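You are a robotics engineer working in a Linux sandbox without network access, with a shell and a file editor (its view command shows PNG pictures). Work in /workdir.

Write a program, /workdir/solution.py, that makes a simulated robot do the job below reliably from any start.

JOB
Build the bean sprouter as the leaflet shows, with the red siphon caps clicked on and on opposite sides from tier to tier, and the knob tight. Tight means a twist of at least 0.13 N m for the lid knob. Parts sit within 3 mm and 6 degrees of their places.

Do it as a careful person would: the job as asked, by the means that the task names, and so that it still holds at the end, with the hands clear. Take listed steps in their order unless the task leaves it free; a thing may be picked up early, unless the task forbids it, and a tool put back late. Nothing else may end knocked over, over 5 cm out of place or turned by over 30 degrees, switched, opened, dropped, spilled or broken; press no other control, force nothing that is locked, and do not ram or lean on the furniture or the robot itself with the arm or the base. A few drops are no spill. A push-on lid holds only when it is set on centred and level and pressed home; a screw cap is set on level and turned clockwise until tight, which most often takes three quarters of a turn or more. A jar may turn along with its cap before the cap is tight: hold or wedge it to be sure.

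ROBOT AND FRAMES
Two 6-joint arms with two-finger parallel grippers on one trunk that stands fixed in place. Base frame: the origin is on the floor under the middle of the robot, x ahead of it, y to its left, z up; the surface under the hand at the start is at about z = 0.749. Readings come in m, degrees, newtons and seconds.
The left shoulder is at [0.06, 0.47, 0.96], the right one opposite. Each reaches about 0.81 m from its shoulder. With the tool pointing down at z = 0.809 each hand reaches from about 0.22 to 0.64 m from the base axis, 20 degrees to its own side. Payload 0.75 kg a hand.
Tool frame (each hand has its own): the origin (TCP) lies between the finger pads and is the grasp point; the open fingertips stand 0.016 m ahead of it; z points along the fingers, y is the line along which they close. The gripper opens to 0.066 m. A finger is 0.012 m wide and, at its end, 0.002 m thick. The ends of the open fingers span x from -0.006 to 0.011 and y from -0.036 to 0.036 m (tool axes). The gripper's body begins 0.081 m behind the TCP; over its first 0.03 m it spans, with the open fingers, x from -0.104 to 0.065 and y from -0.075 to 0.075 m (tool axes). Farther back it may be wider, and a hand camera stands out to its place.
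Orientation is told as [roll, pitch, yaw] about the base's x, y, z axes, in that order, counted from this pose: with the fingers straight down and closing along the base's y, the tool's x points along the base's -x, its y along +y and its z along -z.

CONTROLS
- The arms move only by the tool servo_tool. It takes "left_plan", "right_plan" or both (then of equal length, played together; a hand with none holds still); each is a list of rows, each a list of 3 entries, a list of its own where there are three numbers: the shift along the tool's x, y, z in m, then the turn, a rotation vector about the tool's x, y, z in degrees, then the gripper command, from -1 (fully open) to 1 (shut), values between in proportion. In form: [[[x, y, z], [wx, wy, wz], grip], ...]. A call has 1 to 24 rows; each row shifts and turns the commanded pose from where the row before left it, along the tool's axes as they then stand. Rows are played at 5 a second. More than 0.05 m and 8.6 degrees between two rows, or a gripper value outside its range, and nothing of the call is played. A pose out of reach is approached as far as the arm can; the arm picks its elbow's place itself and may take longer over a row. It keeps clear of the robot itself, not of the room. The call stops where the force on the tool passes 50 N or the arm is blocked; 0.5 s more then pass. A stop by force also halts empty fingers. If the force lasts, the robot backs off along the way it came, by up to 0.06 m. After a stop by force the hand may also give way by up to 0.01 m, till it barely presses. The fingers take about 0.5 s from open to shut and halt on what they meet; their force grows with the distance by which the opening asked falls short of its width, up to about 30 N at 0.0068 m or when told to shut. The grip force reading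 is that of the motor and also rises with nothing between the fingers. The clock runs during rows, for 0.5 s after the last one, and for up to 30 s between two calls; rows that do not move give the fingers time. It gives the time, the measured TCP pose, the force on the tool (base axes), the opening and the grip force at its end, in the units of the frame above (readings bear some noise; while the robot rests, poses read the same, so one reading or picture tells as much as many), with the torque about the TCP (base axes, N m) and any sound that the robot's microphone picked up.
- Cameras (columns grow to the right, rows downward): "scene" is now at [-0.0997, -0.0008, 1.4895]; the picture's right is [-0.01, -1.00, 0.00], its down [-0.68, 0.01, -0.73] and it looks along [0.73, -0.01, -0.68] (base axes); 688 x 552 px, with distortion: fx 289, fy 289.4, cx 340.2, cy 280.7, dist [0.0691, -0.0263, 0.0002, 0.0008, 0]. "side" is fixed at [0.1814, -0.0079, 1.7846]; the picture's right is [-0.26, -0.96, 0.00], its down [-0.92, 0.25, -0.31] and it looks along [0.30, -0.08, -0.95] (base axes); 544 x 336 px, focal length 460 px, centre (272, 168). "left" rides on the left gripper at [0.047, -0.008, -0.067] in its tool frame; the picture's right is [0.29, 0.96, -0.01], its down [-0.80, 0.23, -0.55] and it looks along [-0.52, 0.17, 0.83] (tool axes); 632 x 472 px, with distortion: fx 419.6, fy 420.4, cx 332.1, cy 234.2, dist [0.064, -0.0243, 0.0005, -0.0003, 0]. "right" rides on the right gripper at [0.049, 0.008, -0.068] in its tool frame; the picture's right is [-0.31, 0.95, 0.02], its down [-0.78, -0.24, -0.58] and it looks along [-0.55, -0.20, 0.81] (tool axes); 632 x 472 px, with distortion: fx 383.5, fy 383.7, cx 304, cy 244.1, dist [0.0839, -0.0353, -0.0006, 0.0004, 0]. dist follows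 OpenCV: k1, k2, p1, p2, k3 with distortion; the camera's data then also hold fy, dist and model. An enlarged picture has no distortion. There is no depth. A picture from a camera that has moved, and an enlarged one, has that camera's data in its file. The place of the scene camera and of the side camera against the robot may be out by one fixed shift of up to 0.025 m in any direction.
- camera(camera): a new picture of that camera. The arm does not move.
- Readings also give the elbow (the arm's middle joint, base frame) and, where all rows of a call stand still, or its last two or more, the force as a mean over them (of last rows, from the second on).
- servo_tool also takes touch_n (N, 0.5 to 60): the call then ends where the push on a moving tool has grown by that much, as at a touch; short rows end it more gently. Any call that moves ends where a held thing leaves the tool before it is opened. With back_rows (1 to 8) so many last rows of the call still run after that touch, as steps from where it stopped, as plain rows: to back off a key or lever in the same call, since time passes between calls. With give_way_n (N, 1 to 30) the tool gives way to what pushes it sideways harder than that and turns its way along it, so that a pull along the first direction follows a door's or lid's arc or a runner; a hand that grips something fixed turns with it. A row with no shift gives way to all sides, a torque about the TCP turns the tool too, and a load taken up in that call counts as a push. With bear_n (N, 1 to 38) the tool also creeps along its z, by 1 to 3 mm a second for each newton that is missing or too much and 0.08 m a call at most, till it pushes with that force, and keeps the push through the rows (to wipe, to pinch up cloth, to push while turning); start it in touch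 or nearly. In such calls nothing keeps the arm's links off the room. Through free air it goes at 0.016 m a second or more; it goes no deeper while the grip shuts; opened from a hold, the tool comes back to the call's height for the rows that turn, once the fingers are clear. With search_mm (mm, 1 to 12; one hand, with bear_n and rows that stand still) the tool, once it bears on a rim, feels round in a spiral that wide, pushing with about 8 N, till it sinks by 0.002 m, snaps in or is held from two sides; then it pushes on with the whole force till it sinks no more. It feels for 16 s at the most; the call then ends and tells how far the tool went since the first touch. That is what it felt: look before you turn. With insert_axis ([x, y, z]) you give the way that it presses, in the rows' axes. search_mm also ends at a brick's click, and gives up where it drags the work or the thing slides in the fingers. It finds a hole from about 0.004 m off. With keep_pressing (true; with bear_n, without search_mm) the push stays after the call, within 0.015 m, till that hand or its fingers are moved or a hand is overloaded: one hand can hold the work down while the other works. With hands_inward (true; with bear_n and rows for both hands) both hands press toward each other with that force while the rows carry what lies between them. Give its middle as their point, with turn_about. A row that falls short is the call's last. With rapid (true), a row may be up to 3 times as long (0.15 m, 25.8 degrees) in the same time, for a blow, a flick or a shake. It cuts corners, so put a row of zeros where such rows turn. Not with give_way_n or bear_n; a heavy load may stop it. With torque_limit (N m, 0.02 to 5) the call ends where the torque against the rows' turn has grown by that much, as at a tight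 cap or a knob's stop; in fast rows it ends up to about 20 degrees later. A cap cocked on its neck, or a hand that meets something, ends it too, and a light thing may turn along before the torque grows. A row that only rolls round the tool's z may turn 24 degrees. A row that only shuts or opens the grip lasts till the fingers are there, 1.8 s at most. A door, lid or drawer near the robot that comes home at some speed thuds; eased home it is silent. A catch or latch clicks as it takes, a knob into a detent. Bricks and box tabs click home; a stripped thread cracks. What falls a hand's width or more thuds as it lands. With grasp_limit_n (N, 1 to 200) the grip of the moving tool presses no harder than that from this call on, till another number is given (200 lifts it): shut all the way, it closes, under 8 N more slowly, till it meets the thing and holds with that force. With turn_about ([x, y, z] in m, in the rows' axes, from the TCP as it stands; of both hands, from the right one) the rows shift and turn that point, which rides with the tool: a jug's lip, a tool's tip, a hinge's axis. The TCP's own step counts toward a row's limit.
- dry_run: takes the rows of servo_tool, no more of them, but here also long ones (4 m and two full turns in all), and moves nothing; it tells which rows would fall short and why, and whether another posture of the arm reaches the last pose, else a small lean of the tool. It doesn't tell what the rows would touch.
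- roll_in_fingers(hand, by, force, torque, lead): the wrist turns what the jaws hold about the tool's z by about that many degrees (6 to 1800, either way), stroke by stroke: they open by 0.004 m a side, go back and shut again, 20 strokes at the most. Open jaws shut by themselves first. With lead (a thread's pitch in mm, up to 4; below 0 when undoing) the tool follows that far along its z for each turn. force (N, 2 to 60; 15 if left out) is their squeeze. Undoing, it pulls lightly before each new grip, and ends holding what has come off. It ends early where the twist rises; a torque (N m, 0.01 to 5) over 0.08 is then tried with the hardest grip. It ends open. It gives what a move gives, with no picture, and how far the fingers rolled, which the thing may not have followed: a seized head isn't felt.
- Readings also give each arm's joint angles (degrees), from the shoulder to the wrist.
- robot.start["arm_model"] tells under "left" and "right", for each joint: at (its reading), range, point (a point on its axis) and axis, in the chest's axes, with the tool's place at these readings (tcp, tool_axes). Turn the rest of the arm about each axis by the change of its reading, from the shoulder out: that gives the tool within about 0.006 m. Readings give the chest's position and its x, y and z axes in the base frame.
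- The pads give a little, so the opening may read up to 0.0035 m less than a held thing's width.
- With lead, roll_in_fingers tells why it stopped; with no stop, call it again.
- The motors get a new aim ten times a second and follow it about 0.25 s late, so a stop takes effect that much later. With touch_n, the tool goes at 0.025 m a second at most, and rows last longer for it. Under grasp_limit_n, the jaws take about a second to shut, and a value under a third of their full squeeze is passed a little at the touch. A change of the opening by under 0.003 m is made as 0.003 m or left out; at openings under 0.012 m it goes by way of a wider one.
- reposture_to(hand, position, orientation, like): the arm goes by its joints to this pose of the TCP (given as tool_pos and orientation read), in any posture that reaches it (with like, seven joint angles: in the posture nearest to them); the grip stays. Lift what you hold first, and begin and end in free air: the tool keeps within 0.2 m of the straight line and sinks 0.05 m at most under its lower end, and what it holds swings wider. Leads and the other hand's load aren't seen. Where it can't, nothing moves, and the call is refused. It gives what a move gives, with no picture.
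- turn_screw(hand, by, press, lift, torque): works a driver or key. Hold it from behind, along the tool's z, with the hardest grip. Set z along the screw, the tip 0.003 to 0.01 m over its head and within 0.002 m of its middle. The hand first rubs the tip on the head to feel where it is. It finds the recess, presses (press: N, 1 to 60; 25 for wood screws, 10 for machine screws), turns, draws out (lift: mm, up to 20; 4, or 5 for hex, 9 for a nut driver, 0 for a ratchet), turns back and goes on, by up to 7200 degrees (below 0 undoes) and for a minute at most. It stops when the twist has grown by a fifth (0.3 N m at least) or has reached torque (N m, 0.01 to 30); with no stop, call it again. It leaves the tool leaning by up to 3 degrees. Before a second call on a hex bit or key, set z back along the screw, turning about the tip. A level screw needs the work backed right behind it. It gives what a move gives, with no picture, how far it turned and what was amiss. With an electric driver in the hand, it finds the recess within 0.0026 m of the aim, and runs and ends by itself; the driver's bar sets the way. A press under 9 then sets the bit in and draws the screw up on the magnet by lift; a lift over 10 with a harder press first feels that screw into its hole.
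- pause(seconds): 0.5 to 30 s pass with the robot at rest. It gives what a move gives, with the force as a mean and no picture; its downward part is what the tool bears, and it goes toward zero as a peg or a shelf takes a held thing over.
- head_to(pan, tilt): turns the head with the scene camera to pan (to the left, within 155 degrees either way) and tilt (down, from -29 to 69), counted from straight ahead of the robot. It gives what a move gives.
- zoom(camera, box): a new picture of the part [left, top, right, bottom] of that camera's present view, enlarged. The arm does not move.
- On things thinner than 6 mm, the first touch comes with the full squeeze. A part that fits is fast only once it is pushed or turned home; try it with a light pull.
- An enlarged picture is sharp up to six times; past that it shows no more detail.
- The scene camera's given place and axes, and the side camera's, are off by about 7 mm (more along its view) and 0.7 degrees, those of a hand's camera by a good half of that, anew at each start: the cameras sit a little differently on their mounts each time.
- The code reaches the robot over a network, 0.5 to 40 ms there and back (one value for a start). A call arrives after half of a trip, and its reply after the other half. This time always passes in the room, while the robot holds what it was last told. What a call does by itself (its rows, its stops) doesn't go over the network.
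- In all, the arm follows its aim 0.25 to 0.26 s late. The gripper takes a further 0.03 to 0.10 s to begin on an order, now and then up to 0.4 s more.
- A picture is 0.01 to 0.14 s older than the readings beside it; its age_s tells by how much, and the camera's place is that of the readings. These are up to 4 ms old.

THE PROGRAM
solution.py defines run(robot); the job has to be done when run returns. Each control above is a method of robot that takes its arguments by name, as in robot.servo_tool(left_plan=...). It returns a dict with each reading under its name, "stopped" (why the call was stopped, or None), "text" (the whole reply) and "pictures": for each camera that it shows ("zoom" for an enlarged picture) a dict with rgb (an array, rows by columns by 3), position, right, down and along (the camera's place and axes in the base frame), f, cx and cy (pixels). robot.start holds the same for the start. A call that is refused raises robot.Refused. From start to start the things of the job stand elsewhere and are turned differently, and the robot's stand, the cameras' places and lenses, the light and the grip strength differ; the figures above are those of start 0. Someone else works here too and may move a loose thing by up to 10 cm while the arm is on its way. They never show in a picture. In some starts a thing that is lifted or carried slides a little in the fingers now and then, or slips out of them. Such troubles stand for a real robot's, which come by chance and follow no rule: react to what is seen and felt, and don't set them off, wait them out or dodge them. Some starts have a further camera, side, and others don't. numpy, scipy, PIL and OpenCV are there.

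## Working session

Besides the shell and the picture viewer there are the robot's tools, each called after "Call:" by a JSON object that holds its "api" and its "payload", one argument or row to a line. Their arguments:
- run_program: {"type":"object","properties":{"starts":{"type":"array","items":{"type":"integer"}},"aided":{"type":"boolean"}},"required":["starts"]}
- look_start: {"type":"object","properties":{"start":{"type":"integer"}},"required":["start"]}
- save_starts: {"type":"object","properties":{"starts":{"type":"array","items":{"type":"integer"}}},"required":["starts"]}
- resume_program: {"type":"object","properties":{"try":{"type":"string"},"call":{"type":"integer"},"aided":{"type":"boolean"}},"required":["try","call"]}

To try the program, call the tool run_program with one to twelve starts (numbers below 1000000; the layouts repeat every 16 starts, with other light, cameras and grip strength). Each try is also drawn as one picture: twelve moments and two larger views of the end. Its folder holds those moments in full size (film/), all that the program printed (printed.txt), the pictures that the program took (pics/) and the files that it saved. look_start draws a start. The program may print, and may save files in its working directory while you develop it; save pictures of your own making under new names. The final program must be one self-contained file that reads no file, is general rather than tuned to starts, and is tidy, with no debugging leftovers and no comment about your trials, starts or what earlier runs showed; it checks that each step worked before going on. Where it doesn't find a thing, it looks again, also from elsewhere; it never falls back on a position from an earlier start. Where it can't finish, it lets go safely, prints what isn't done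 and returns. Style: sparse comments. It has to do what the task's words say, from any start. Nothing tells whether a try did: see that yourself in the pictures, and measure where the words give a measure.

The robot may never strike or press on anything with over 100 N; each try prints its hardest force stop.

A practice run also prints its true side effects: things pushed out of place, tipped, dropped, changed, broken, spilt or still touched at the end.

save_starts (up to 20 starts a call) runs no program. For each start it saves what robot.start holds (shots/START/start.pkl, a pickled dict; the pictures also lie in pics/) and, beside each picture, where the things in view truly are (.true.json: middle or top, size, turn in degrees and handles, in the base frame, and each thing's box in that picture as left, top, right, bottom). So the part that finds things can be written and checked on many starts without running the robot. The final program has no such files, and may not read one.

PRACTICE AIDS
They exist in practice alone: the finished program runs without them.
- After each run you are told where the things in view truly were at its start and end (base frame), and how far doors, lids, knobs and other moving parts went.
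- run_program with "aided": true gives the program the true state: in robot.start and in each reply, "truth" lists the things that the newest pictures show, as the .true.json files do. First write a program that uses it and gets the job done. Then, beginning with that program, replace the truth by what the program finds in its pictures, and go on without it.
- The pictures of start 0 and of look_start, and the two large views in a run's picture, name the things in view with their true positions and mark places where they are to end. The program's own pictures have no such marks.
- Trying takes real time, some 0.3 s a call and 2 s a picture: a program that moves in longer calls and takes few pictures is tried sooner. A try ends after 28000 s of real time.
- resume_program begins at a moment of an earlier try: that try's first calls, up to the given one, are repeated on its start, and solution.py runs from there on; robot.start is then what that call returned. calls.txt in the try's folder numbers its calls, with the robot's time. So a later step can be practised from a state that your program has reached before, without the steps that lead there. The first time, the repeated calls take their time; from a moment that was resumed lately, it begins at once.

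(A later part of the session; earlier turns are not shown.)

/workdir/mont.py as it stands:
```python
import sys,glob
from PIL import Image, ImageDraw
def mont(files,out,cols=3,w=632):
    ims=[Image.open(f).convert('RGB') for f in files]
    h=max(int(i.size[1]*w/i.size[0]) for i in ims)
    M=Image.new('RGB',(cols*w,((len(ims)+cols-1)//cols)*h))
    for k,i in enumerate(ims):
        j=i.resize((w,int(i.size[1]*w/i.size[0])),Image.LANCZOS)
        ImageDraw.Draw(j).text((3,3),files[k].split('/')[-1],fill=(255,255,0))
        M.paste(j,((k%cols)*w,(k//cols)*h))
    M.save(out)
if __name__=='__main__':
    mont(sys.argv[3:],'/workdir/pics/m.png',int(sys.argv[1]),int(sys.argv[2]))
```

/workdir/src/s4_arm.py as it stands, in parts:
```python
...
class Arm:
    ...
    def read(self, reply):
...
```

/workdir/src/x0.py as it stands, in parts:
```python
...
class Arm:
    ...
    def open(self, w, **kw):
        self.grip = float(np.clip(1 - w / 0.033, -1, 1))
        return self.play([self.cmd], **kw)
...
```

```bash
cd /workdir && cat src/s6_plan.py src/s7_job.py src/d_log.py
```

```text
# ---------------------------------------------------------------- choosing grasps

HOVER = 45


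def hand_points(opening):
    def between(a, b, n):
        return np.linspace(a, b, n).reshape(-1, 3)
    edges = np.linspace(FINGER[:4], FINGER[4:], 8)
    finger = np.r_[between(edges[:, [0, 2]], edges[:, [1, 3]], 3), FINGER_ROOT]
    return np.concatenate(both_fingers(finger, opening) + [between(box[::2], box[::2][[1, 3, 0, 2]], 4) for box in PALM])


def opening_for(kind, size):
    return {CAP: 18 * size + 10, KNOB: 30 * size + 10, LID: 22 * size + 14}.get(kind, 13)


def grasps(kind, size):
    """Tool poses in the axes of a part, and how unwelcome each is."""
    if kind in (CAP, KNOB, LID):
        pinches = [(0, 0, 6 if kind is LID else -11, yaw) for yaw in np.arange(0, 360, 15) * DEG]
    elif kind is DIVIDER:
        pinches = [(0, y, -12, yaw) for y in (0, 14, -14, 28, -28) for yaw in (QUARTER, -QUARTER)]
    else:
        pinches = [(*turn(z=wall)[:2, :2] @ [53.7, along], -16, wall + flip) for wall in QUARTER * np.arange(4)
                   for along in (0, 12, -12, 26, -26) for flip in (QUARTER, -QUARTER)]
        pinches = [p for p in pinches if kind is not TRAY or abs(p[0] - SLOT) > 20]
    leans = [0] if kind is KNOB else [0, 8, -8, 16, -16, 24, -24, 32, -32]
    x, y, z, yaw, lean = np.array([(*pinch, lean) for pinch in pinches for lean in leans]).T
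    poses = shift(size * x, size * y, size * z) @ turn(z=yaw) @ DOWN @ turn(y=lean * DEG)
    off_centre = np.abs(x * np.cos(yaw) + y * np.sin(yaw))
    return poses @ shift(0 if kind is KNOB else -3, 0, -12), (lean / 12) ** 2 + (off_centre / 20) ** 2


def seats(kind, place):
    """All poses that look the same as `place`."""
    return place @ turn(z=np.arange(0, 360, {TRAY: 360, TANK: 360, DIVIDER: 180, LID: 90, BASIN: 90}.get(kind, 15)) * DEG)


def strain(arm, poses, rise):
    room = np.minimum(arm.solve(poses)[1], arm.solve(shift(z=rise) @ poses)[1])
    return np.where(room < 3, 1000 - room, 0) + (np.maximum(35 - room, 0) / 20) ** 2


def crowding(world, poses, opening, ignore):
    points, cost = moved(poses, hand_points(opening)), 0
    for thing in world.things:
        T = thing.pose()
        if thing not in ignore and norm(T[:2, 3] - poses[..., :2, 3], axis=-1).min() < 200:
            local = moved(inv(T), points)
            half = thing.kind.half * world.size
            corner = min(half.min(), 15 if thing.kind is KNOB else 9)
            beside = norm(np.maximum(np.abs(local[..., :2]) - half + corner, 0), axis=-1) - corner
            room = np.maximum(beside, local[..., 2]) - np.where(hand_points(opening)[:, 2] < -35, 8, 0)
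            cost = cost + (np.maximum(7 - room.min(-1), 0) / 1.5) ** 2
    return cost + np.zeros(poses.shape[:-2])


class Plan:
    """The best arm, grasp and seat for carrying a thing from `start` to one of `places`."""

    def __init__(self, world, thing, places, arms=None, start=None):
        start = thing.pose() @ thing.key() if start is None else start
        holds, unwelcome = grasps(thing.kind, world.size)
        unwelcome = unwelcome + crowding(world, start @ holds, opening_for(thing.kind, world.size), [thing])
        ends = (places[None] @ holds[:, None]).reshape(-1, 4, 4)
        self.cost = np.inf
        for arm in arms or world.arms:
            swing = arm.solve(ends)[0][:, 5].reshape(len(holds), -1) - arm.solve(start @ holds)[0][:, 5:]
            facing = (2 if thing.kind is CAP else 0.3) * (1 + ends[:, 0, 0])
            cost = ((unwelcome + strain(arm, start @ holds, HOVER))[:, None] + 0.1 * np.abs(swing)
                    + (strain(arm, ends, 20 if thing.kind is KNOB else HOVER) + facing).reshape(swing.shape))
            i, j = np.unravel_index(cost.argmin(), cost.shape)
            if cost[i, j] < self.cost:
                self.cost, self.arm, self.hold, self.seat = cost[i, j], arm, holds[i], j


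def vantage(arm, point, distance, roll):
    """A pose that looks at the point, from as nearly above as the arm reaches."""
    outward = point - arm.shoulder[:3, 3]
    poses = (shift(*point) @ turn(z=np.arctan2(outward[1], outward[0])) @ turn(y=-DEG * np.arange(0, 50, 3))
             @ shift(z=distance) @ turn(z=roll * DEG) @ DOWN)
    room = arm.solve(poses)[1]
    return poses[np.argmax(np.minimum(room, 15))]


def building_site(world, view):
    """A pose for the basin on bare table, where both arms can work on the stack."""
    basin, (left, right) = world.all(BASIN)[0], world.arms
    eye = inv(view.pose(world.belief.x))
    grid = vector(*np.meshgrid(np.arange(150, 700, 2), np.arange(-450, 350, 2), indexing='ij'), world.belief.x[TABLE])
    at = view.index(view.pixel(moved(eye, grid)))
    brightness = np.log(cv2.medianBlur(view.tints['white'][at], 5) + 5)
    under, around = [view.paint(np.zeros_like(view.valid), moved(eye, basin.hull()), 1, margin)[at] > 0 for margin in (12, 45)]
    even = cv2.morphologyEx(brightness, cv2.MORPH_GRADIENT, np.ones((3, 3))) < 0.12
    bare = under | even & (brightness > np.median(brightness[around & ~under]) - 0.3) & (view.valid[at] > 0)
    others = [thing for thing in world.things if thing is not basin]
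    front = min(thing.hull()[:, 0].min() for thing in others) - 15
    bare &= grid[..., 0] > front
    patches = cv2.connectedComponents(np.uint8(bare), connectivity=4)[1]
    room = 2 * cv2.distanceTransform(np.uint8(patches == np.median(patches[under])), cv2.DIST_C, 3) - 55 * world.size

    def away(T):
        return norm(grid[..., :2] - T[:2, 3], axis=-1)
    cost = np.maximum(8 - room, 0) ** 2
    cost += (np.maximum(away(right.shoulder) - 495, 0) / 8) ** 2 + (np.maximum(away(left.shoulder) - 480, 0) / 30) ** 2
    for thing in others:
        cost += (np.maximum((190 if thing.kind.big else 160) - away(thing.pose()), 0) / 15) ** 2
    return grid.reshape(-1, 3)[cost.argmin()]


# ---------------------------------------------------------------- the job

class Job:
    def __init__(self, robot):
        self.world = World(robot)
        self.belief = self.world.belief
        self.stack, self.done = [], []

    def travel(self, arm, T):
        top = max((thing.hull()[:, 2].max() for thing in self.world.things if thing is not arm.held), default=820)
        arm.travel(T, top + (95 if arm.held else 65))

    def park(self, arm):
        home = shift(270, 520 * arm.side, 1050) @ DOWN
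        if norm(gap(arm.pose(), home)[:3]) > 80:
            self.travel(arm, home)

    def engage(self, arm, T):
        for other in self.world.arms:
            if other is not arm:
                self.park(other)
        self.travel(arm, T)

    def calibrate(self, arm):
        world, basin = self.world, self.world.all(BASIN)[0]
        own = [thing for thing in world.things if arm.side * (thing.pose()[1, 3] - basin.pose()[1, 3]) > 0]
        targets = [thing.pose()[:3, 3] for thing in own if thing.kind.big]
        for kind in (CAP, DIVIDER):
            if world.all(kind)[0] in own:
                targets.append(np.mean([thing.pose()[:3, 3] for thing in world.all(kind)], 0))
        targets += [basin.pose()[:3, 3]]
        for k, target in enumerate(targets):
            self.engage(arm, vantage(arm, target, (150, 100, 120)[k % 3], (0, 70, -70, 20, -50)[k % 5]))
            view = world.hand_view(arm)
            if k in (0, len(targets) - 1):
                world.see_fingers(view)
            for thing in sorted(world.things, key=lambda thing: norm(thing.pose()[:3, 3] - target))[:7]:
                world.see(view, thing, 0.4 if thing.kind.big else 0.8, 0.8)

    def fetch(self, thing, places):
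        world, kind = self.world, thing.kind
        plan = Plan(world, thing, places)
        arm = plan.arm
        arm.opening = 66
        self.engage(arm, shift(z=HOVER + 10) @ thing.pose() @ thing.key() @ plan.hold)
        thing.loosen(spread(1, 0.3, 0.2, 1))
        if not world.see(world.hand_view(arm), thing):
            raise Trouble(f'the {kind.name} is not where it was')
        T = thing.pose() @ thing.key() @ plan.hold
        arm.opening = opening_for(kind, world.size)
        arm.lower(shift(z=24) @ T, 10, 9)
        arm.settle(T, 1)
        left = arm.lower(T, 7, 9)
        arm.grip(0)
        note('gripped', kind.name, left, arm.width, gap(arm.pose(), T))
        thing.rest = thing.rest @ thing.key()
        thing.votes = np.roll(thing.votes, -thing.votes.argmax())
        thing.hand_to(arm, spread(1.2, 1, 2.5, 2))
        arm.held = thing
        arm.move(shift(z=50) @ arm.pose())
        if not world.see(world.hand_view(arm), thing, 0.1):
            note('not seen in hand')
        return plan

    def sight(self, arm, base):
        world = self.world
        self.stack[0].loosen(spread(0.8, 0.3, 0.05, 0.5))
        arm.held.loosen(spread(0.3, 0.3, 0.5, 0.3))
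        for view in (world.hand_view(arm), world.scene_view([base.pose()[:3, 3]], 1600)):
            world.see(view, base, 0.15)
            world.see(view, arm.held, 0.1)

    def release(self, arm, base, rest, sigma):
        thing = arm.held
        arm.ease()
        arm.grip(opening_for(thing.kind, self.world.size) + 3)
        arm.held = None
        thing.put(base, rest, sigma)
        arm.move(shift(z=70) @ arm.pose())

    def set_basin(self, site):
        basin = self.world.all(BASIN)[0]
        base = Spot(TABLE, *site[:2])
        rests = seats(BASIN, shift(z=BASIN.height))
        plan = self.fetch(basin, base.pose(self.belief.x) @ scaled(rests, self.world.size))
        arm, rest = plan.arm, rests[plan.seat]
        T = base.pose(self.belief.x) @ scaled(rest, self.world.size) @ inv(basin.local())
        self.engage(arm, shift(z=HOVER) @ T)
        arm.lower(shift(z=8) @ T, 10, 8)
        note('basin', arm.lower(shift(z=-6) @ T, 3, 6, 6))
        self.release(arm, base, rest, spread(2, 0.1, 0.05, 2))
        self.world.see(self.world.hand_view(arm), basin)
        self.stack.append(basin)

    def fit(self, thing, base, rest):
        world, kind = self.world, thing.kind
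        rests = seats(kind, rest)
        plan = self.fetch(thing, base.pose() @ scaled(rests, world.size))
        arm, rest = plan.arm, rests[plan.seat]

        def target(height=0):
            return shift(z=height) @ base.pose() @ scaled(rest, world.size) @ inv(thing.local())
        entry, force = {DIVIDER: (34, 8), CAP: (11, 32), KNOB: (10, 6)}.get(kind, (6, 8))
        entry *= world.size
        self.engage(arm, target(entry + 35))
        self.sight(arm, base)
        arm.lower(target(entry + 7), 8, 8)
        arm.settle(target(), 0.8)
        self.sight(arm, base)
        arm.lower(target(entry + 2), 2.5, 8)
        arm.settle(target(), 0.4)
        left = arm.lower(target(-5), 2, force, 5 + (20 if kind is DIVIDER else entry - 3)) - 5
        note('placed', kind.name, left, gap(arm.pose(), target()))
        self.sight(arm, base)
        note('  seen', gap(arm.pose(), target()))
        if kind is KNOB:
            self.screw(arm, base)
        self.release(arm, base, rest, spread(1, 3, 1.5, 1.5))
        for view in (world.hand_view(arm), world.scene_view([base.pose()[:3, 3]], 1600)):
            if not kind.big:
                world.see(view, base)
            world.see(view, thing)
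        note('  after', self.belief.x[thing.block] / spread(1, 1, 1, 1))
        if kind.big:
            self.stack.append(thing)

    def screw(self, arm, lid):
        for _ in range(2):
            r = self.world.robot.roll_in_fingers(hand=arm.name, by=720, torque=0.2, lead=1.5)
            arm.read(r)
            note(r['text'])
            self.world.scene_view([lid.pose()[:3, 3]], 1600)
        arm.aim, arm.relaxed = arm.q.copy(), np.zeros(6)

    def choose_order(self):
        world, basin = self.world, self.stack[0]
        cost = {thing: [Plan(world, thing, shift(z=[140]) @ basin.pose() @ turn(z=k * QUARTER)).cost for k in range(4)]
                for thing in world.all(TRAY) + world.all(TANK)}
        orders = [(*trays, *world.all(TANK)) for trays in itertools.permutations(world.all(TRAY))]
        return min(itertools.product(orders, range(4)),
                   key=lambda choice: sum(cost[thing][(choice[1] + 2 * k) % 4] for k, thing in enumerate(choice[0])))

    def build(self):
        world = self.world
        for arm in world.arms:
            self.park(arm)
        view = world.table_view()
        missing = world.survey(view)
        if missing:
            raise Trouble(f'not found: {missing}')
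        for arm in world.arms:
            self.calibrate(arm)
        self.set_basin(building_site(world, view))
        tiers, first = self.choose_order()
        dividers, caps = world.all(DIVIDER), world.all(CAP)
        for k, tier in enumerate(tiers):
            self.fit(tier, self.stack[-1], shift(z=TIER) @ turn(z=QUARTER * (2 if k else first)))
            if tier.kind is TRAY:
                self.fit(dividers.pop(), tier, shift(SLOT, 0, -8))
            self.fit(caps.pop(), tier, shift(SPOUT[0], 0, -14))
        self.fit(world.all(LID)[0], self.stack[-1], shift(z=3))
        self.fit(world.all(KNOB)[0], self.stack[-1], shift(z=31))


def run(robot):
    job = Job(robot)
    try:
        job.build()
    except Trouble as trouble:
        print(trouble)


import pickle, traceback
np.set_printoptions(precision=2, suppress=True, linewidth=200)
_log = open('log.txt', 'w'); _D = dict(n=0, calls=0, t=0, view=None, items=[], truth={}); _P = []
_NAMES = {'sprouter basin': BASIN, 'seed tray': TRAY, 'seed divider': DIVIDER, 'water tank': TANK, 'sprouter lid': LID, 'siphon cap': CAP, 'lid knob': KNOB}
def note(*a):
    a = [round(float(x), 2) if isinstance(x, (float, np.floating)) else x for x in a]
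    print(f"[{_D['calls']} {_D['t']:.0f}s]", *a, file=_log, flush=True)
class _Robot:
    def __init__(s, r): s.r = r; s.start = r.start; s.Refused = r.Refused
    def __getattr__(s, name):
        def call(**k):
            _D['calls'] += 1; r = getattr(s.r, name)(**k); _D['t'] = r.get('t', _D['t'])
            extra = {k: v for k, v in r.items() if not k.startswith(('left', 'right', 'chest', 'head')) and k not in ('text', 't', 'pictures', 'truth', 'taken') and v}
            if extra: note('   EXTRA', str(extra)[:300])
            if r.get('pictures'): _D['truth'] = r.get('truth') or []; _D['pic'] = list(r['pictures'].values())[0]
            return r
        return call
def _flush():
    v = _D['view']
    if v is None: return
    im = np.uint8(np.clip((np.clip(v.rgb, 0, 255) / 255) ** .75 * 255, 0, 255))
    for shapes, M, col, clear in _D['items']:
        for s in shapes:
            for p in v.pixel(moved(M, v.trace(s, M)[0]))[::2]:
                if abs(p).max() < 5000 and clear[v.index(p)]: cv2.circle(im, tuple((p * 16).astype(int).tolist()), 16, col, -1, cv2.LINE_AA, 4)
    cv2.imwrite(f'v{v.n:04d}.jpg', im[..., ::-1], [1, 90]); _D['view'] = None; _D['items'] = []
def _wrap(cls, name):
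    def deco(f):
        old = getattr(cls, name); setattr(cls, name, lambda self, *a, **k: f(old, self, *a, **k))
    return deco
def _newview(old, self, *a, **k):
    _flush(); v = old(self, *a, **k); v.n = _D['calls']; _D['view'] = v; v.pic = _D['pic']; return v
_wrap(World, 'hand_view')(_newview); _wrap(World, 'scene_view')(_newview)
@_wrap(World, 'match')
def _(old, self, view, thing, *a, **k):
    M0, S0 = self.belief.predict(self.in_view(view, thing)); m = old(self, view, thing, *a, **k)
    if m.shown > .03 and view.size[0] < 900:
        note(f"   v{view.n} {view.arm.name if view.arm else 'scene'} {thing.kind.name}{' held' if thing.base in self.arms else ''} q{m.quality:.2f} s{m.shown:.2f} z{m.surprise:.1f}", gap(inv(M0) @ m.pose, np.eye(4)) / spread(1, 1, 1, 1))
        _P.append((view.n, thing.kind.name, thing.base in self.arms, M0, S0, m.pose, np.packbits(view.clear)))
    if view is _D['view'] and (m.quality > .75 or view.size[0] < 900): _D['items'].append((thing.kind.shapes, m.pose, (255, 0, 255) if m.quality > .6 else (255, 255, 0), view.clear))
    return m
@_wrap(Arm, 'lower')
def _(old, self, T, *a, **k):
    _D['trace'] = (T, []); r = old(self, T, *a, **k); note('   lower', ' '.join(_D.pop('trace')[1])); return r
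@_wrap(Arm, 'settle')
def _(old, self, T, *a, **k):
    _D['trace'] = (T, []); r = old(self, T, *a, **k); tr = _D.pop('trace')[1]
    if tr: note('   settle', ' '.join(tr))
    return r
@_wrap(Arm, 'read')
def _(old, self, r):
    old(self, r)
    if 'trace' in _D:
        e = gap(self.pose(), _D['trace'][0]); _D['trace'][1].append(f'({e[0]:.1f},{e[1]:.1f},{e[2]:.1f}|{norm(e[3:]) / DEG:.1f}|{self.push:.0f}N)')
@_wrap(Job, 'fetch')
def _(old, self, thing, *a, **k):
    note('FETCH', thing.kind.name, thing.pose()[:3, 3], 'size', round(self.world.size, 4)); p = old(self, thing, *a, **k)
    note('   plan', p.arm.name, p.cost, p.hold[:3, 3], 'lean', np.arccos(-p.hold[2, 2]) / DEG); return p
_run = run
def run(robot):
    try: _run(_Robot(robot))
    except Exception: note(traceback.format_exc()); raise
    finally: _flush(); pickle.dump(_P, open('matches.pkl', 'wb'))
```

```bash
cd /workdir && sed -n '/FETCH basin/,$p' runs/012_start18/log.txt | cut -c1-700; cat runs/012_start18/printed.txt
```

```text
[26 53s] FETCH basin [415.39 -64.1  792.06] size 1.01
[28 57s]    v28 right basin q1.00 s0.39 z2.2 [-0.65 -2.11  0.84 -0.02  0.03 -0.06]
[32 61s]    lower (0.0,-0.4,22.2|0.2|2N) (0.2,-0.3,12.3|0.2|2N) (0.2,-0.8,2.4|0.1|1N) (0.0,-0.3,-0.4|0.2|3N)
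[36 64s]    lower (0.9,0.1,16.8|0.1|2N) (0.4,-0.2,10.1|0.1|2N) (-0.5,-0.3,2.2|0.1|2N) (-0.9,-0.7,-0.8|0.2|2N)
[37 65s] gripped basin -0.77 2.2 [-0.93 -0.26 -0.77  0.    0.    0.  ]
[39 67s]    v39 right basin held q1.00 s0.13 z1.5 [-1.19  0.05  0.84 -1.81 -0.27  0.67]
[39 67s]    plan right 0.01 [-54.22  -3.    -4.16] lean 0.0
[44 73s]    lower (0.4,0.1,26.9|0.3|1N) (0.1,-0.4,17.2|0.3|0N) (-0.6,0.4,7.6|0.3|0N) (-0.4,0.2,-0.7|0.3|0N)
[47 75s]    lower (0.3,0.1,10.4|0.2|1N) (0.2,-0.2,9.0|0.2|2N) (-0.1,0.7,8.1|0.4|12N)
[47 75s] basin 8.07
[51 80s]    v51 right basin q1.00 s0.46 z1.3 [-0.51  0.6   0.97  0.03 -0.02 -1.51]
[51 80s] FETCH seed tray [326.11 173.48 807.23] size 1.01
[54 88s]    v54 left seed tray q1.00 s0.32 z1.1 [-0.27 -0.17 -0.67  0.1  -0.13  0.16]
[58 92s]    lower (-0.2,0.1,25.3|0.4|2N) (-1.2,0.4,14.8|0.5|2N) (0.3,-1.8,5.6|0.2|2N) (0.9,-0.3,0.1|0.3|1N)
[62 95s]    lower (0.3,0.2,17.1|0.3|2N) (0.2,0.1,10.2|0.2|2N) (-0.6,0.8,3.4|0.2|2N) (-1.9,1.7,-2.6|0.8|1N)
[63 96s] gripped seed tray -2.57 1.7 [-1.61  1.56 -2.66  0.01  0.01  0.  ]
[65 98s]    v65 left seed tray held q0.86 s0.10 z1.0 [ 0.71  0.17  0.78  0.02 -0.82  0.23]
[65 98s] not seen in hand
[65 98s]    plan left 0.07 [54.22 -3.   -4.16] lean 0.0
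[68 100s]    v67 left basin q0.98 s0.43 z4.2 [ 4.81  0.71 -0.82  0.04 -0.13 -0.11]
[68 100s]    v67 left seed tray held q0.87 s0.10 z0.8 [ 0.73  0.08  0.49 -0.04 -0.73  0.26]
[68 100s]    v68 scene basin q0.79 s0.87 z2.6 [ 1.35  0.67 -0.36 -0.05  0.01  0.03]
[68 100s]    v68 scene seed tray held q0.85 s0.60 z1.1 [ 0.2  -1.05 -0.11  0.24  0.43  0.15]
[72 104s]    lower (0.6,-0.3,24.8|0.4|2N) (0.3,-1.2,16.8|0.2|2N) (-0.1,-0.9,8.8|0.0|2N) (-0.7,0.1,0.3|0.1|2N)
[74 104s]    v73 left basin q1.00 s0.21 z0.2 [ 0.05  0.1  -0.04  0.   -0.   -0.06]
[74 104s]    v73 left seed tray held q0.87 s0.10 z0.4 [-0.02  0.19  0.1   0.13 -0.07  0.05]
[74 104s]    v74 scene basin q0.58 s0.69 z0.4 [-0.03  0.03 -0.19 -0.01 -0.01 -0.04]
[74 104s]    v74 scene seed tray held q0.86 s0.60 z0.5 [ 0.12 -0.19 -0.12 -0.07  0.03  0.04]
[77 106s]    lower (-1.2,1.0,1.3|0.3|2N) (-0.8,0.3,0.7|0.5|4N) (0.6,-0.1,-1.6|0.3|0N)
[83 110s]    settle (0.6,-0.0,6.3|0.2|0N) (0.6,-0.1,6.4|0.2|-1N) (0.7,-0.5,6.3|0.2|-2N) (0.4,-0.6,6.3|0.2|-2N) (0.4,-0.7,6.3|0.2|-1N) (-0.7,0.2,6.0|0.1|-2N)
[87 114s]    lower (-0.6,-0.0,9.4|0.4|3N) (-0.4,0.1,9.3|0.4|0N) (-0.0,-0.4,9.3|0.3|4N) (-0.0,-0.4,9.3|0.3|6N)
[87 114s] placed seed tray 4.31 [-0.02 -0.43  4.31 -0.   -0.   -0.  ]
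[89 114s]    v88 left basin q0.00 s0.18 z0.9 [ 0.   -0.7   0.18 -0.    0.    0.1 ]
[89 114s]    v88 left seed tray held q0.67 s0.10 z1.7 [-0.46 -0.07 -0.17 -0.1   0.39  0.09]
[89 114s]    v89 scene basin q0.62 s0.68 z0.6 [ 0.22  0.34 -0.19 -0.01 -0.    0.03]
[89 114s]    v89 scene seed tray held q0.79 s0.60 z3.0 [ 0.77  0.22 -0.83 -0.41 -0.02  0.14]
[89 114s]   seen [ 0.29 -0.85  3.81 -0.   -0.01  0.  ]
[94 119s]    v93 left seed tray q1.00 s0.36 z0.7 [ 0.1  -0.68  0.23 -0.45  0.1  -0.18]
[94 119s]    v94 scene seed tray q0.98 s0.85 z1.2 [-0.47  0.07  0.09  0.25  0.07  0.08]
[94 119s]   after [-0.38 -0.47  0.48 -0.04  0.16 -0.19]
[94 119s] FETCH divider [ 464.33 -226.    790.66] size 1.01
[97 126s]    v97 right divider q0.99 s0.71 z3.7 [ 4.04 -1.3   0.52 -0.07  0.31  0.04]
[101 130s]    lower (-0.1,-0.7,22.2|0.3|3N) (-1.7,-0.8,12.5|0.5|2N) (0.8,1.0,2.9|0.2|2N) (0.2,-0.1,0.4|0.2|2N)
[105 133s]    lower (-0.0,0.3,17.2|0.4|2N) (-1.7,0.3,9.7|0.2|2N) (-0.9,0.2,2.5|0.3|1N) (0.4,-0.9,0.0|0.3|2N)
[106 134s] gripped divider 0.01 1.9 [ 0.51 -0.43 -0.18 -0.   -0.    0.  ]
[108 136s]    v108 right divider held q1.00 s0.30 z0.8 [-0.94  0.    0.22  0.22 -0.16  0.03]
[108 136s]    plan right 0.54 [  0.   -17.13  -0.11] lean 0.0
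[111 139s]    v110 right seed tray q1.00 s0.47 z3.4 [-3.04  0.23  0.71  0.12  0.16  0.07]
[111 139s]    v110 right divider held q0.45 s0.31 z2.7 [ 0.77 -0.11 -0.12 -0.45  0.41 -0.44]
[111 139s]    v111 scene seed tray q0.97 s0.81 z3.4 [ 1.73 -0.09  0.05  0.01  0.04 -0.06]
[111 139s]    v111 scene divider held q0.74 s0.47 z2.0 [ 1.08  0.34  0.76  1.25  1.09 -0.48]
[116 144s]    lower (-0.0,0.0,17.6|0.7|1N) (-0.2,1.2,13.0|0.1|1N) (-0.2,0.1,4.2|0.1|2N) (-0.0,-0.2,1.0|0.2|2N) (-0.5,-1.1,-3.2|0.3|0N)
[118 145s]    settle (-0.7,-1.3,37.0|0.4|-1N) (0.2,0.4,37.2|0.1|1N)
[120 145s]    v119 right seed tray q0.90 s0.40 z1.6 [-0.95  0.58  0.52  0.01 -0.01 -0.06]
[120 145s]    v119 right divider held q0.45 s0.31 z1.9 [ 0.42 -0.16 -0.26 -1.37  0.01 -0.36]
[120 145s]    v120 scene seed tray q1.00 s0.76 z1.8 [ 0.74 -0.23 -0.   -0.01  0.04 -0.01]
[120 145s]    v120 scene divider held q0.78 s0.45 z2.2 [ 0.29  0.12  0.19  0.48  1.73 -0.26]
[120 145s]    lower 
[126 150s]    settle (0.7,1.5,37.4|0.3|-1N) (0.8,0.9,38.2|0.3|-1N) (-0.6,-0.1,37.9|0.1|-0N) (-0.5,0.1,37.9|0.1|-0N) (0.7,-0.4,37.9|0.1|-1N) (0.8,-0.2,37.9|0.2|-1N)
[131 154s]    lower (1.2,-0.1,40.9|0.5|0N) (0.8,-0.9,39.5|0.2|1N) (0.1,-0.6,35.9|0.5|-0N) (0.4,0.9,35.5|0.2|2N) (-0.1,0.9,34.4|0.3|11N)
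[131 154s] placed divider 29.4 [-0.1   0.92 29.4   0.   -0.   -0.  ]
[133 154s]    v132 right seed tray q0.88 s0.36 z1.0 [-0.62  0.55  0.13  0.01  0.01 -0.06]
[133 154s]    v132 right divider held q0.42 s0.31 z1.4 [ 0.32 -0.13 -0.24 -1.22  0.03 -0.29]
[133 154s]    v133 scene seed tray q0.96 s0.69 z1.6 [ 0.63 -0.23 -0.05 -0.01  0.05  0.04]
[133 154s]    v133 scene divider held q0.77 s0.44 z2.2 [ 0.1   0.16  0.08  0.19  1.75 -0.11]
[133 154s]   seen [-0.21  0.97 29.15 -0.01 -0.   -0.  ]
[138 159s]    v137 right seed tray q1.00 s0.52 z5.3 [-1.5  -0.21  0.1  -0.06  0.35 -0.04]
[138 159s]    v137 right divider q0.56 s0.66 z1.9 [-1.76  0.01  1.89 -0.05  0.25 -0.52]
[138 159s]    v138 scene seed tray q1.00 s0.83 z0.6 [ 0.07 -0.04 -0.06 -0.02 -0.01  0.  ]
[138 159s]    v138 scene divider q0.87 s1.00 z1.4 [-0.77  0.02  0.13 -0.    1.76 -0.36]
[138 159s]   after [-0.77  0.06 -0.05  0.01  1.22 -0.31]
[138 159s] FETCH siphon cap [ 362.96 -222.32  783.01] size 1.01
[140 162s]    v140 right siphon cap q1.00 s1.00 z1.1 [ 0.36 -0.62  0.46 -0.01  0.11  0.04]
[144 165s]    lower (0.3,0.6,24.0|0.4|3N) (0.5,-1.0,13.8|0.2|2N) (0.9,-0.9,4.6|0.1|3N) (0.3,-0.9,-0.5|0.1|2N)
[148 168s]    lower (-0.9,-0.7,16.2|0.4|2N) (-0.2,0.1,8.5|0.2|2N) (1.3,1.3,1.6|0.1|2N) (0.2,0.5,0.0|0.1|3N)
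[149 169s] gripped siphon cap 0.01 16.8 [-0.16  1.13 -0.17  0.    0.    0.  ]
[151 171s]    v151 right siphon cap held q1.00 s0.48 z1.5 [0.55 0.62 1.16 0.68 1.79 0.1 ]
[151 171s]    plan right 0.01 [ 2.6 -1.5  0.9] lean 0.0
[154 174s]    v153 right seed tray q0.88 s0.28 z0.9 [-0.05  0.27 -0.31  0.01 -0.05 -0.09]
[154 174s]    v153 right siphon cap held q0.83 s0.48 z0.9 [ 0.17  0.01 -0.43 -0.72 -0.27 -0.03]
[154 174s]    v154 scene seed tray q0.96 s0.59 z0.7 [ 0.12 -0.23 -0.04 -0.    0.01  0.08]
[158 178s]    lower (1.0,-0.4,20.4|0.5|2N) (0.1,-0.6,12.8|0.4|2N) (-0.5,0.7,5.1|0.2|2N) (-0.5,0.4,-0.0|0.2|1N)
[160 178s]    v159 right seed tray q0.85 s0.14 z0.4 [-0.06 -0.01 -0.16  0.01  0.01 -0.08]
[160 178s]    v159 right siphon cap held q0.92 s0.48 z0.4 [ 0.12  0.04 -0.03 -0.34  0.05 -0.01]
[160 178s]    v160 scene seed tray q0.93 s0.47 z0.3 [-0.01 -0.19 -0.03 -0.    0.   -0.05]
[163 180s]    lower (-1.2,0.1,1.5|0.5|2N) (-0.1,0.2,0.9|0.3|2N) (-0.3,-0.2,-0.9|0.2|1N)
[178 192s]    EXTRA {'heard': 'snap'}
[181 194s]    lower (-0.4,-1.1,13.2|0.2|2N) (0.8,-1.0,13.2|0.2|1N) (1.0,-0.7,10.3|0.1|1N) (1.2,-0.4,7.8|0.1|1N) (1.2,0.2,6.3|0.1|1N) (1.4,1.1,5.5|0.3|4N) (1.1,1.1,5.5|0.2|4N) (1.1,1.2,5.4|0.2|7N) (1.3,1.3,5.2|0.4|14N) (1.3,1.3,5.2|0.4|13N) (1.4,1.3,5.0|0.4|20N) (1.5,1.3,5.1|0.4|20N) (1.4,1.2,5.0|0.4|21N) (1.4,1.2,5.0|0.4|23N) (1.3,0.7,4.0|0.4|27N) (1.3,0.7,4.0|0.4|26N) (1.3,0.7,4.0|0.4|27N) (1.4,0.7,3.9|0.5|37N)
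[181 194s] placed siphon cap -1.15 [ 1.43  0.7  -1.15  0.01 -0.   -0.  ]
[183 194s]    v182 right seed tray q0.75 s0.11 z2.1 [ 1.43 -0.12  0.1   0.01  0.03 -0.63]
[183 194s]    v182 right siphon cap held q0.94 s0.49 z0.9 [ 0.03 -0.24  0.01 -0.35 -0.    0.02]
[183 194s]    v183 scene seed tray q0.90 s0.42 z1.9 [ 1.37 -0.01 -0.01 -0.    0.01 -0.5 ]
[183 194s]   seen [ 1.05 -0.72 -1.08  0.   -0.01  0.01]
[188 203s]    v187 right seed tray q0.16 s0.35 z1.8 [ 0.45  0.11  0.32  0.   -0.03  0.05]
[188 203s]    v187 right siphon cap q0.00 s0.79 z0.5 [-0.39 -0.32 -0.03 -0.08  0.09  0.  ]
[188 203s]    v188 scene seed tray q0.00 s0.53 z0.0 [ 0.  0.  0.  0. -0.  0.]
[188 203s]    v188 scene siphon cap q0.00 s0.26 z0.0 [ 0.  0.  0. -0. -0. -0.]
[188 203s]   after [0. 0. 0. 0. 0. 0.]
[188 203s] FETCH seed tray [471.79 320.21 804.49] size 1.01
[191 212s]    v191 left seed tray q0.98 s0.31 z1.2 [-0.12 -1.34 -0.02 -0.04 -0.    0.1 ]
[195 215s]    lower (-0.7,-0.9,23.7|0.5|2N) (-1.5,-1.0,11.6|0.5|1N) (0.5,-0.6,3.8|0.3|2N) (-0.7,-0.4,-0.3|0.2|3N)
[199 218s]    lower (0.1,-0.4,16.3|0.2|1N) (-0.5,0.7,9.0|0.3|2N) (0.1,0.7,2.1|0.2|2N) (0.5,0.3,-0.2|0.2|2N)
[200 219s] gripped seed tray -0.18 1.7 [ 0.15 -0.01 -0.68  0.   -0.   -0.01]
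[202 221s]    v202 left seed tray held q0.80 s0.10 z0.4 [-0.18 -0.01  0.39  0.26  0.2  -0.26]
[202 221s]    plan left 0.26 [-54.2    3.    -4.15] lean 0.0
[205 226s]    v204 left seed tray q0.00 s0.49 z0.0 [ 0.  0.  0.  0. -0.  0.]
[205 226s]    v204 left seed tray held q0.80 s0.10 z0.3 [ 0.03 -0.06  0.01 -0.18 -0.14  0.02]
[205 226s]    v205 scene seed tray q0.08 s0.88 z2.8 [-2.26  0.01  0.08 -0.01  0.01  0.06]
[205 226s]    v205 scene seed tray held q0.85 s0.62 z0.8 [ 0.21 -0.2  -0.08  0.29  0.47  0.07]
[209 229s]    lower (0.0,0.0,24.0|0.6|2N) (0.8,0.2,16.1|0.2|2N) (0.8,0.3,8.7|0.1|2N) (0.1,0.5,0.2|0.3|3N)
[211 229s]    v210 left seed tray q0.00 s0.26 z0.0 [ 0.  0.  0. -0. -0.  0.]
[211 229s]    v210 left seed tray held q0.79 s0.10 z0.3 [ 0.01 -0.04  0.12  0.04 -0.04 -0.01]
[211 229s]    v211 scene seed tray q0.42 s0.69 z5.9 [-4.69 -4.63  0.47  0.01  0.02  0.18]
[211 229s]    v211 scene seed tray held q0.91 s0.61 z0.7 [ 0.16 -0.03 -0.09  0.02 -0.15  0.14]
[213 231s]    lower (-0.4,-0.3,2.9|0.4|2N) (-0.5,0.2,-1.3|0.1|-0N)
[215 232s]    settle (-0.7,0.9,4.6|0.5|-0N) (-0.1,-0.2,4.6|0.3|0N)
[222 238s]    lower (0.1,-0.7,8.4|0.3|1N) (-0.2,-0.9,7.3|0.1|1N) (-0.1,-1.0,6.8|0.1|2N) (0.2,-1.1,5.2|0.3|2N) (0.0,-0.6,2.8|0.3|2N) (-0.1,-1.0,1.1|0.3|2N) (0.2,-1.1,-0.2|0.1|2N)
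[222 238s] placed seed tray -5.22 [ 0.23 -1.1  -5.22 -0.   -0.    0.  ]
[224 238s]    v223 left seed tray q0.00 s0.17 z0.0 [ 0. -0.  0.  0.  0.  0.]
[224 238s]    v223 left seed tray held q0.79 s0.10 z0.4 [-0.1  -0.07  0.1  -0.09  0.05 -0.06]
[224 238s]    v224 scene seed tray q0.47 s0.68 z4.5 [-3.7   5.   -0.29 -0.04  0.02 -0.17]
[224 238s]    v224 scene seed tray held q0.91 s0.61 z1.0 [-0.33 -0.08 -0.24  0.07  0.13 -0.05]
[224 238s]   seen [ 0.3  -0.95 -5.4  -0.   -0.   -0.  ]
[229 242s]    v228 left seed tray q0.22 s0.26 z4.1 [ 7.    0.02 -1.84 -0.02 -0.59 -0.45]
[229 242s]    v229 scene seed tray q0.25 s0.85 z1.6 [ 2.22 -0.97 -1.2   0.36 -0.39 -0.64]
[229 242s]   after [0. 0. 0. 0. 0. 0.]
[229 242s] FETCH divider [ 439.52 -279.1   788.64] size 1.01
[232 250s]    v232 right divider q0.12 s0.85 z1.1 [-1.23  0.03 -0.07 -0.02  0.01 -0.  ]
the divider is not where it was
```

View /workdir/runs/012_start18/film.png

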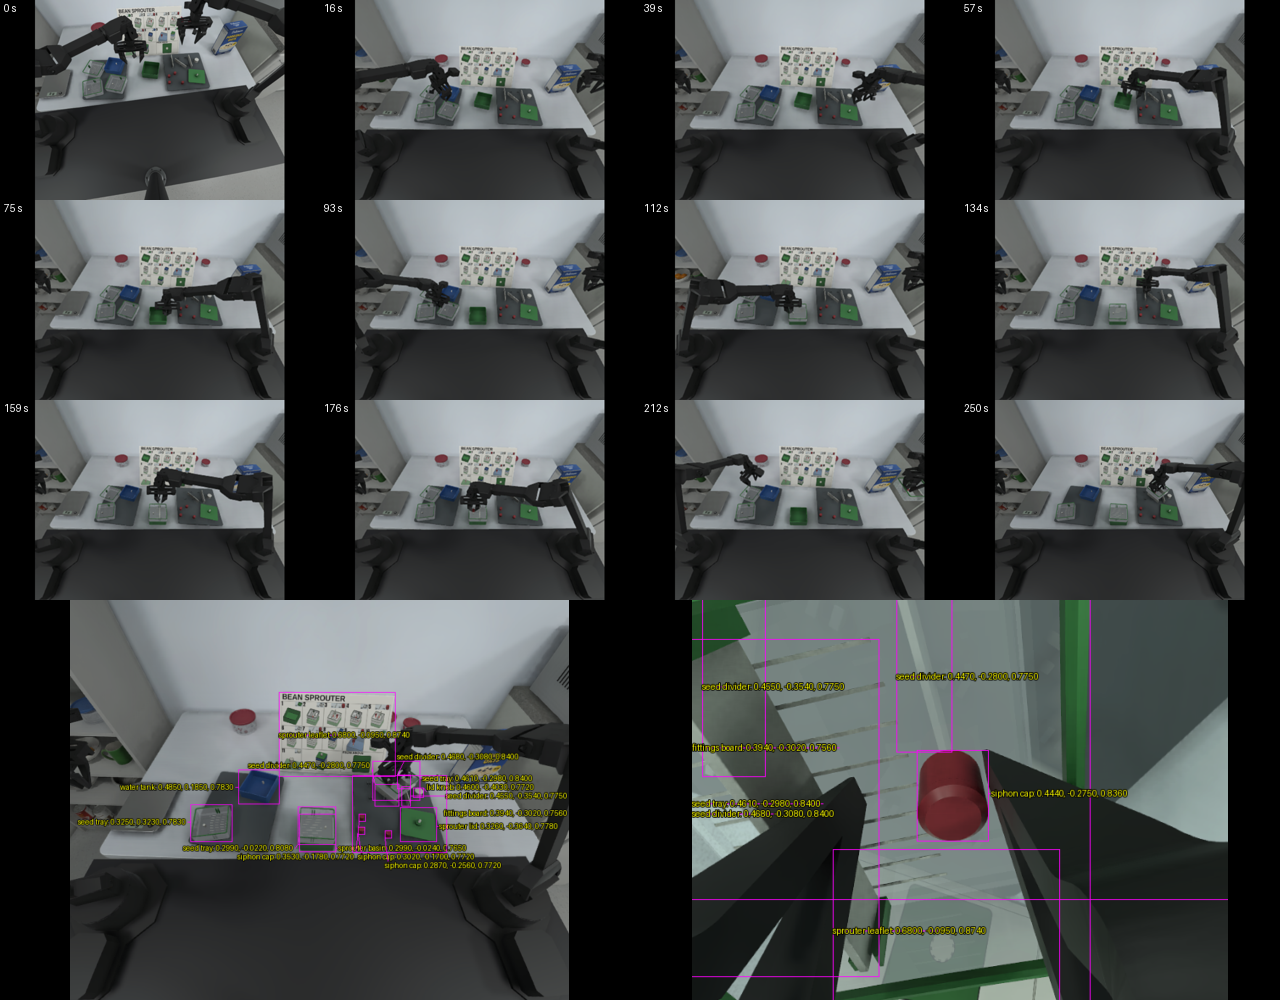

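```bash
cd /workdir && cd runs/012_start18 && sed -n '175,192p' calls.txt | cut -c1-260; cd ../.. && python mont.py 3 1600 runs/012_start18/v0{153,159,182,160,183,187,188,137,138}.jpg
```

```text
175 189.4 s servo_tool
176 190.2 s servo_tool
177 190.9 s servo_tool
178 191.7 s servo_tool
179 192.5 s servo_tool
180 193.2 s servo_tool
181 193.9 s servo_tool
182 194.0 s camera
183 194.0 s zoom
184 194.9 s servo_tool
185 200.4 s servo_tool
186 202.8 s servo_tool
187 202.8 s camera
188 202.9 s zoom
189 207.4 s servo_tool
190 211.6 s servo_tool
191 211.6 s camera
192 212.6 s servo_tool
```

View /workdir/pics/m.png

```text
read_image /workdir/pics/m.png failed: ret.returncode=1, ret.stderr=b'convert: the picture is 4800x3822 pixels; each side may be at most 4096\n'
```

```bash
cd /workdir && python mont.py 3 560 runs/012_start18/v0{153,159,182,160,183,187,188,137,138}.jpg
```

```text
(no output)
```

View /workdir/pics/m.png

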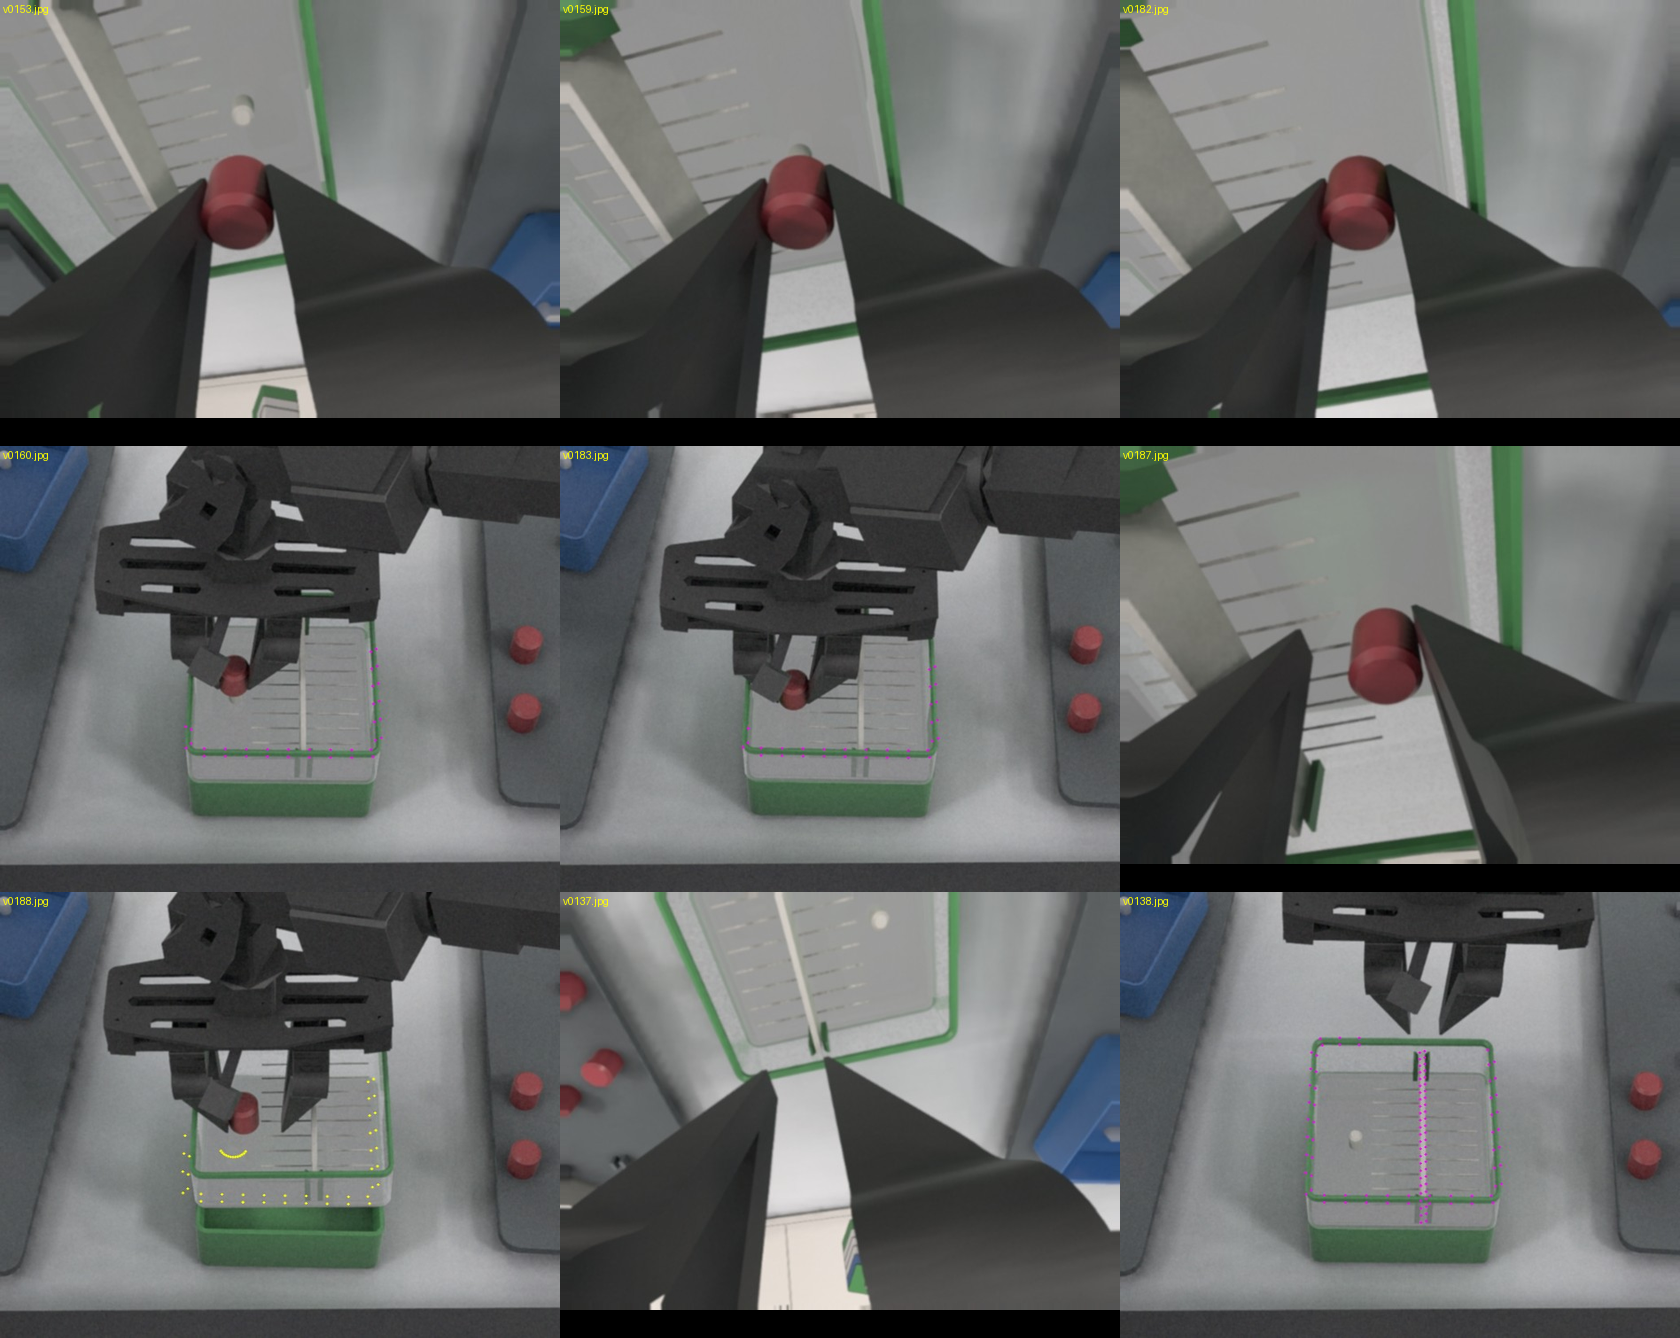

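```bash
cd /workdir && python mont.py 3 620 runs/012_start18/v0{108,119,132,111,120,133,073,088,089}.jpg; python - <<'E'
import json,glob
print(open(glob.glob('shots/0/pics/*scene*.true.json')[0]).read()[:1800])
E
```

```text
{"time_s": 0.0, "things": [{"name": "sprouter basin", "centre": [0.501, -0.119, 0.772], "size": [0.106, 0.106, 0.046], "yaw": 106.0, "tilt": 0, "foot_top_z": [0.749, 0.795], "box": [351, 297, 394, 337]}, {"name": "seed tray", "centre": [0.527, 0.276, 0.788], "size": [0.106, 0.106, 0.04], "yaw": 31.0, "tilt": 0, "foot_top_z": [0.768, 0.809], "box": [226, 288, 271, 328]}, {"name": "seed divider", "centre": [0.575, -0.252, 0.781], "size": [0.003, 0.099, 0.025], "yaw": 95.0, "tilt": 0, "foot_top_z": [0.769, 0.794], "box": [404, 285, 415, 310]}, {"name": "seed tray", "centre": [0.521, 0.121, 0.788], "size": [0.106, 0.106, 0.04], "yaw": 91.0, "tilt": 0, "foot_top_z": [0.768, 0.808], "box": [278, 297, 314, 324]}, {"name": "seed divider", "centre": [0.572, -0.319, 0.781], "size": [0.003, 0.099, 0.025], "yaw": 103.0, "tilt": 0, "foot_top_z": [0.769, 0.794], "box": [422, 286, 438, 311]}, {"name": "seed tray", "centre": [0.392, 0.121, 0.788], "size": [0.106, 0.106, 0.04], "yaw": 176.0, "tilt": 0, "foot_top_z": [0.768, 0.808], "box": [270, 323, 313, 362]}, {"name": "seed divider", "centre": [0.594, -0.377, 0.781], "size": [0.003, 0.099, 0.025], "yaw": -128.0, "tilt": 0, "foot_top_z": [0.769, 0.794], "box": [438, 282, 452, 304]}, {"name": "water tank", "centre": [0.445, -0.449, 0.789], "size": [0.106, 0.106, 0.04], "yaw": -90.0, "tilt": 0, "foot_top_z": [0.769, 0.809], "box": [459, 308, 512, 344]}, {"name": "sprouter lid", "centre": [0.371, 0.252, 0.783], "size": [0.106, 0.106, 0.03], "yaw": -100.0, "tilt": 0, "foot_top_z": [0.768, 0.798], "box": [220, 334, 270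, 372]}, {"name": "siphon cap", "centre": [0.363, -0.284, 0.778], "size": [0.017, 0.017, 0.019], "yaw": 17.0, "tilt": 0, "foot_top_z": [0.769, 0.788], "box": [431, 348, 438, 357]}, {"name": "siphon cap", "centre": [0.392, -0.3
```

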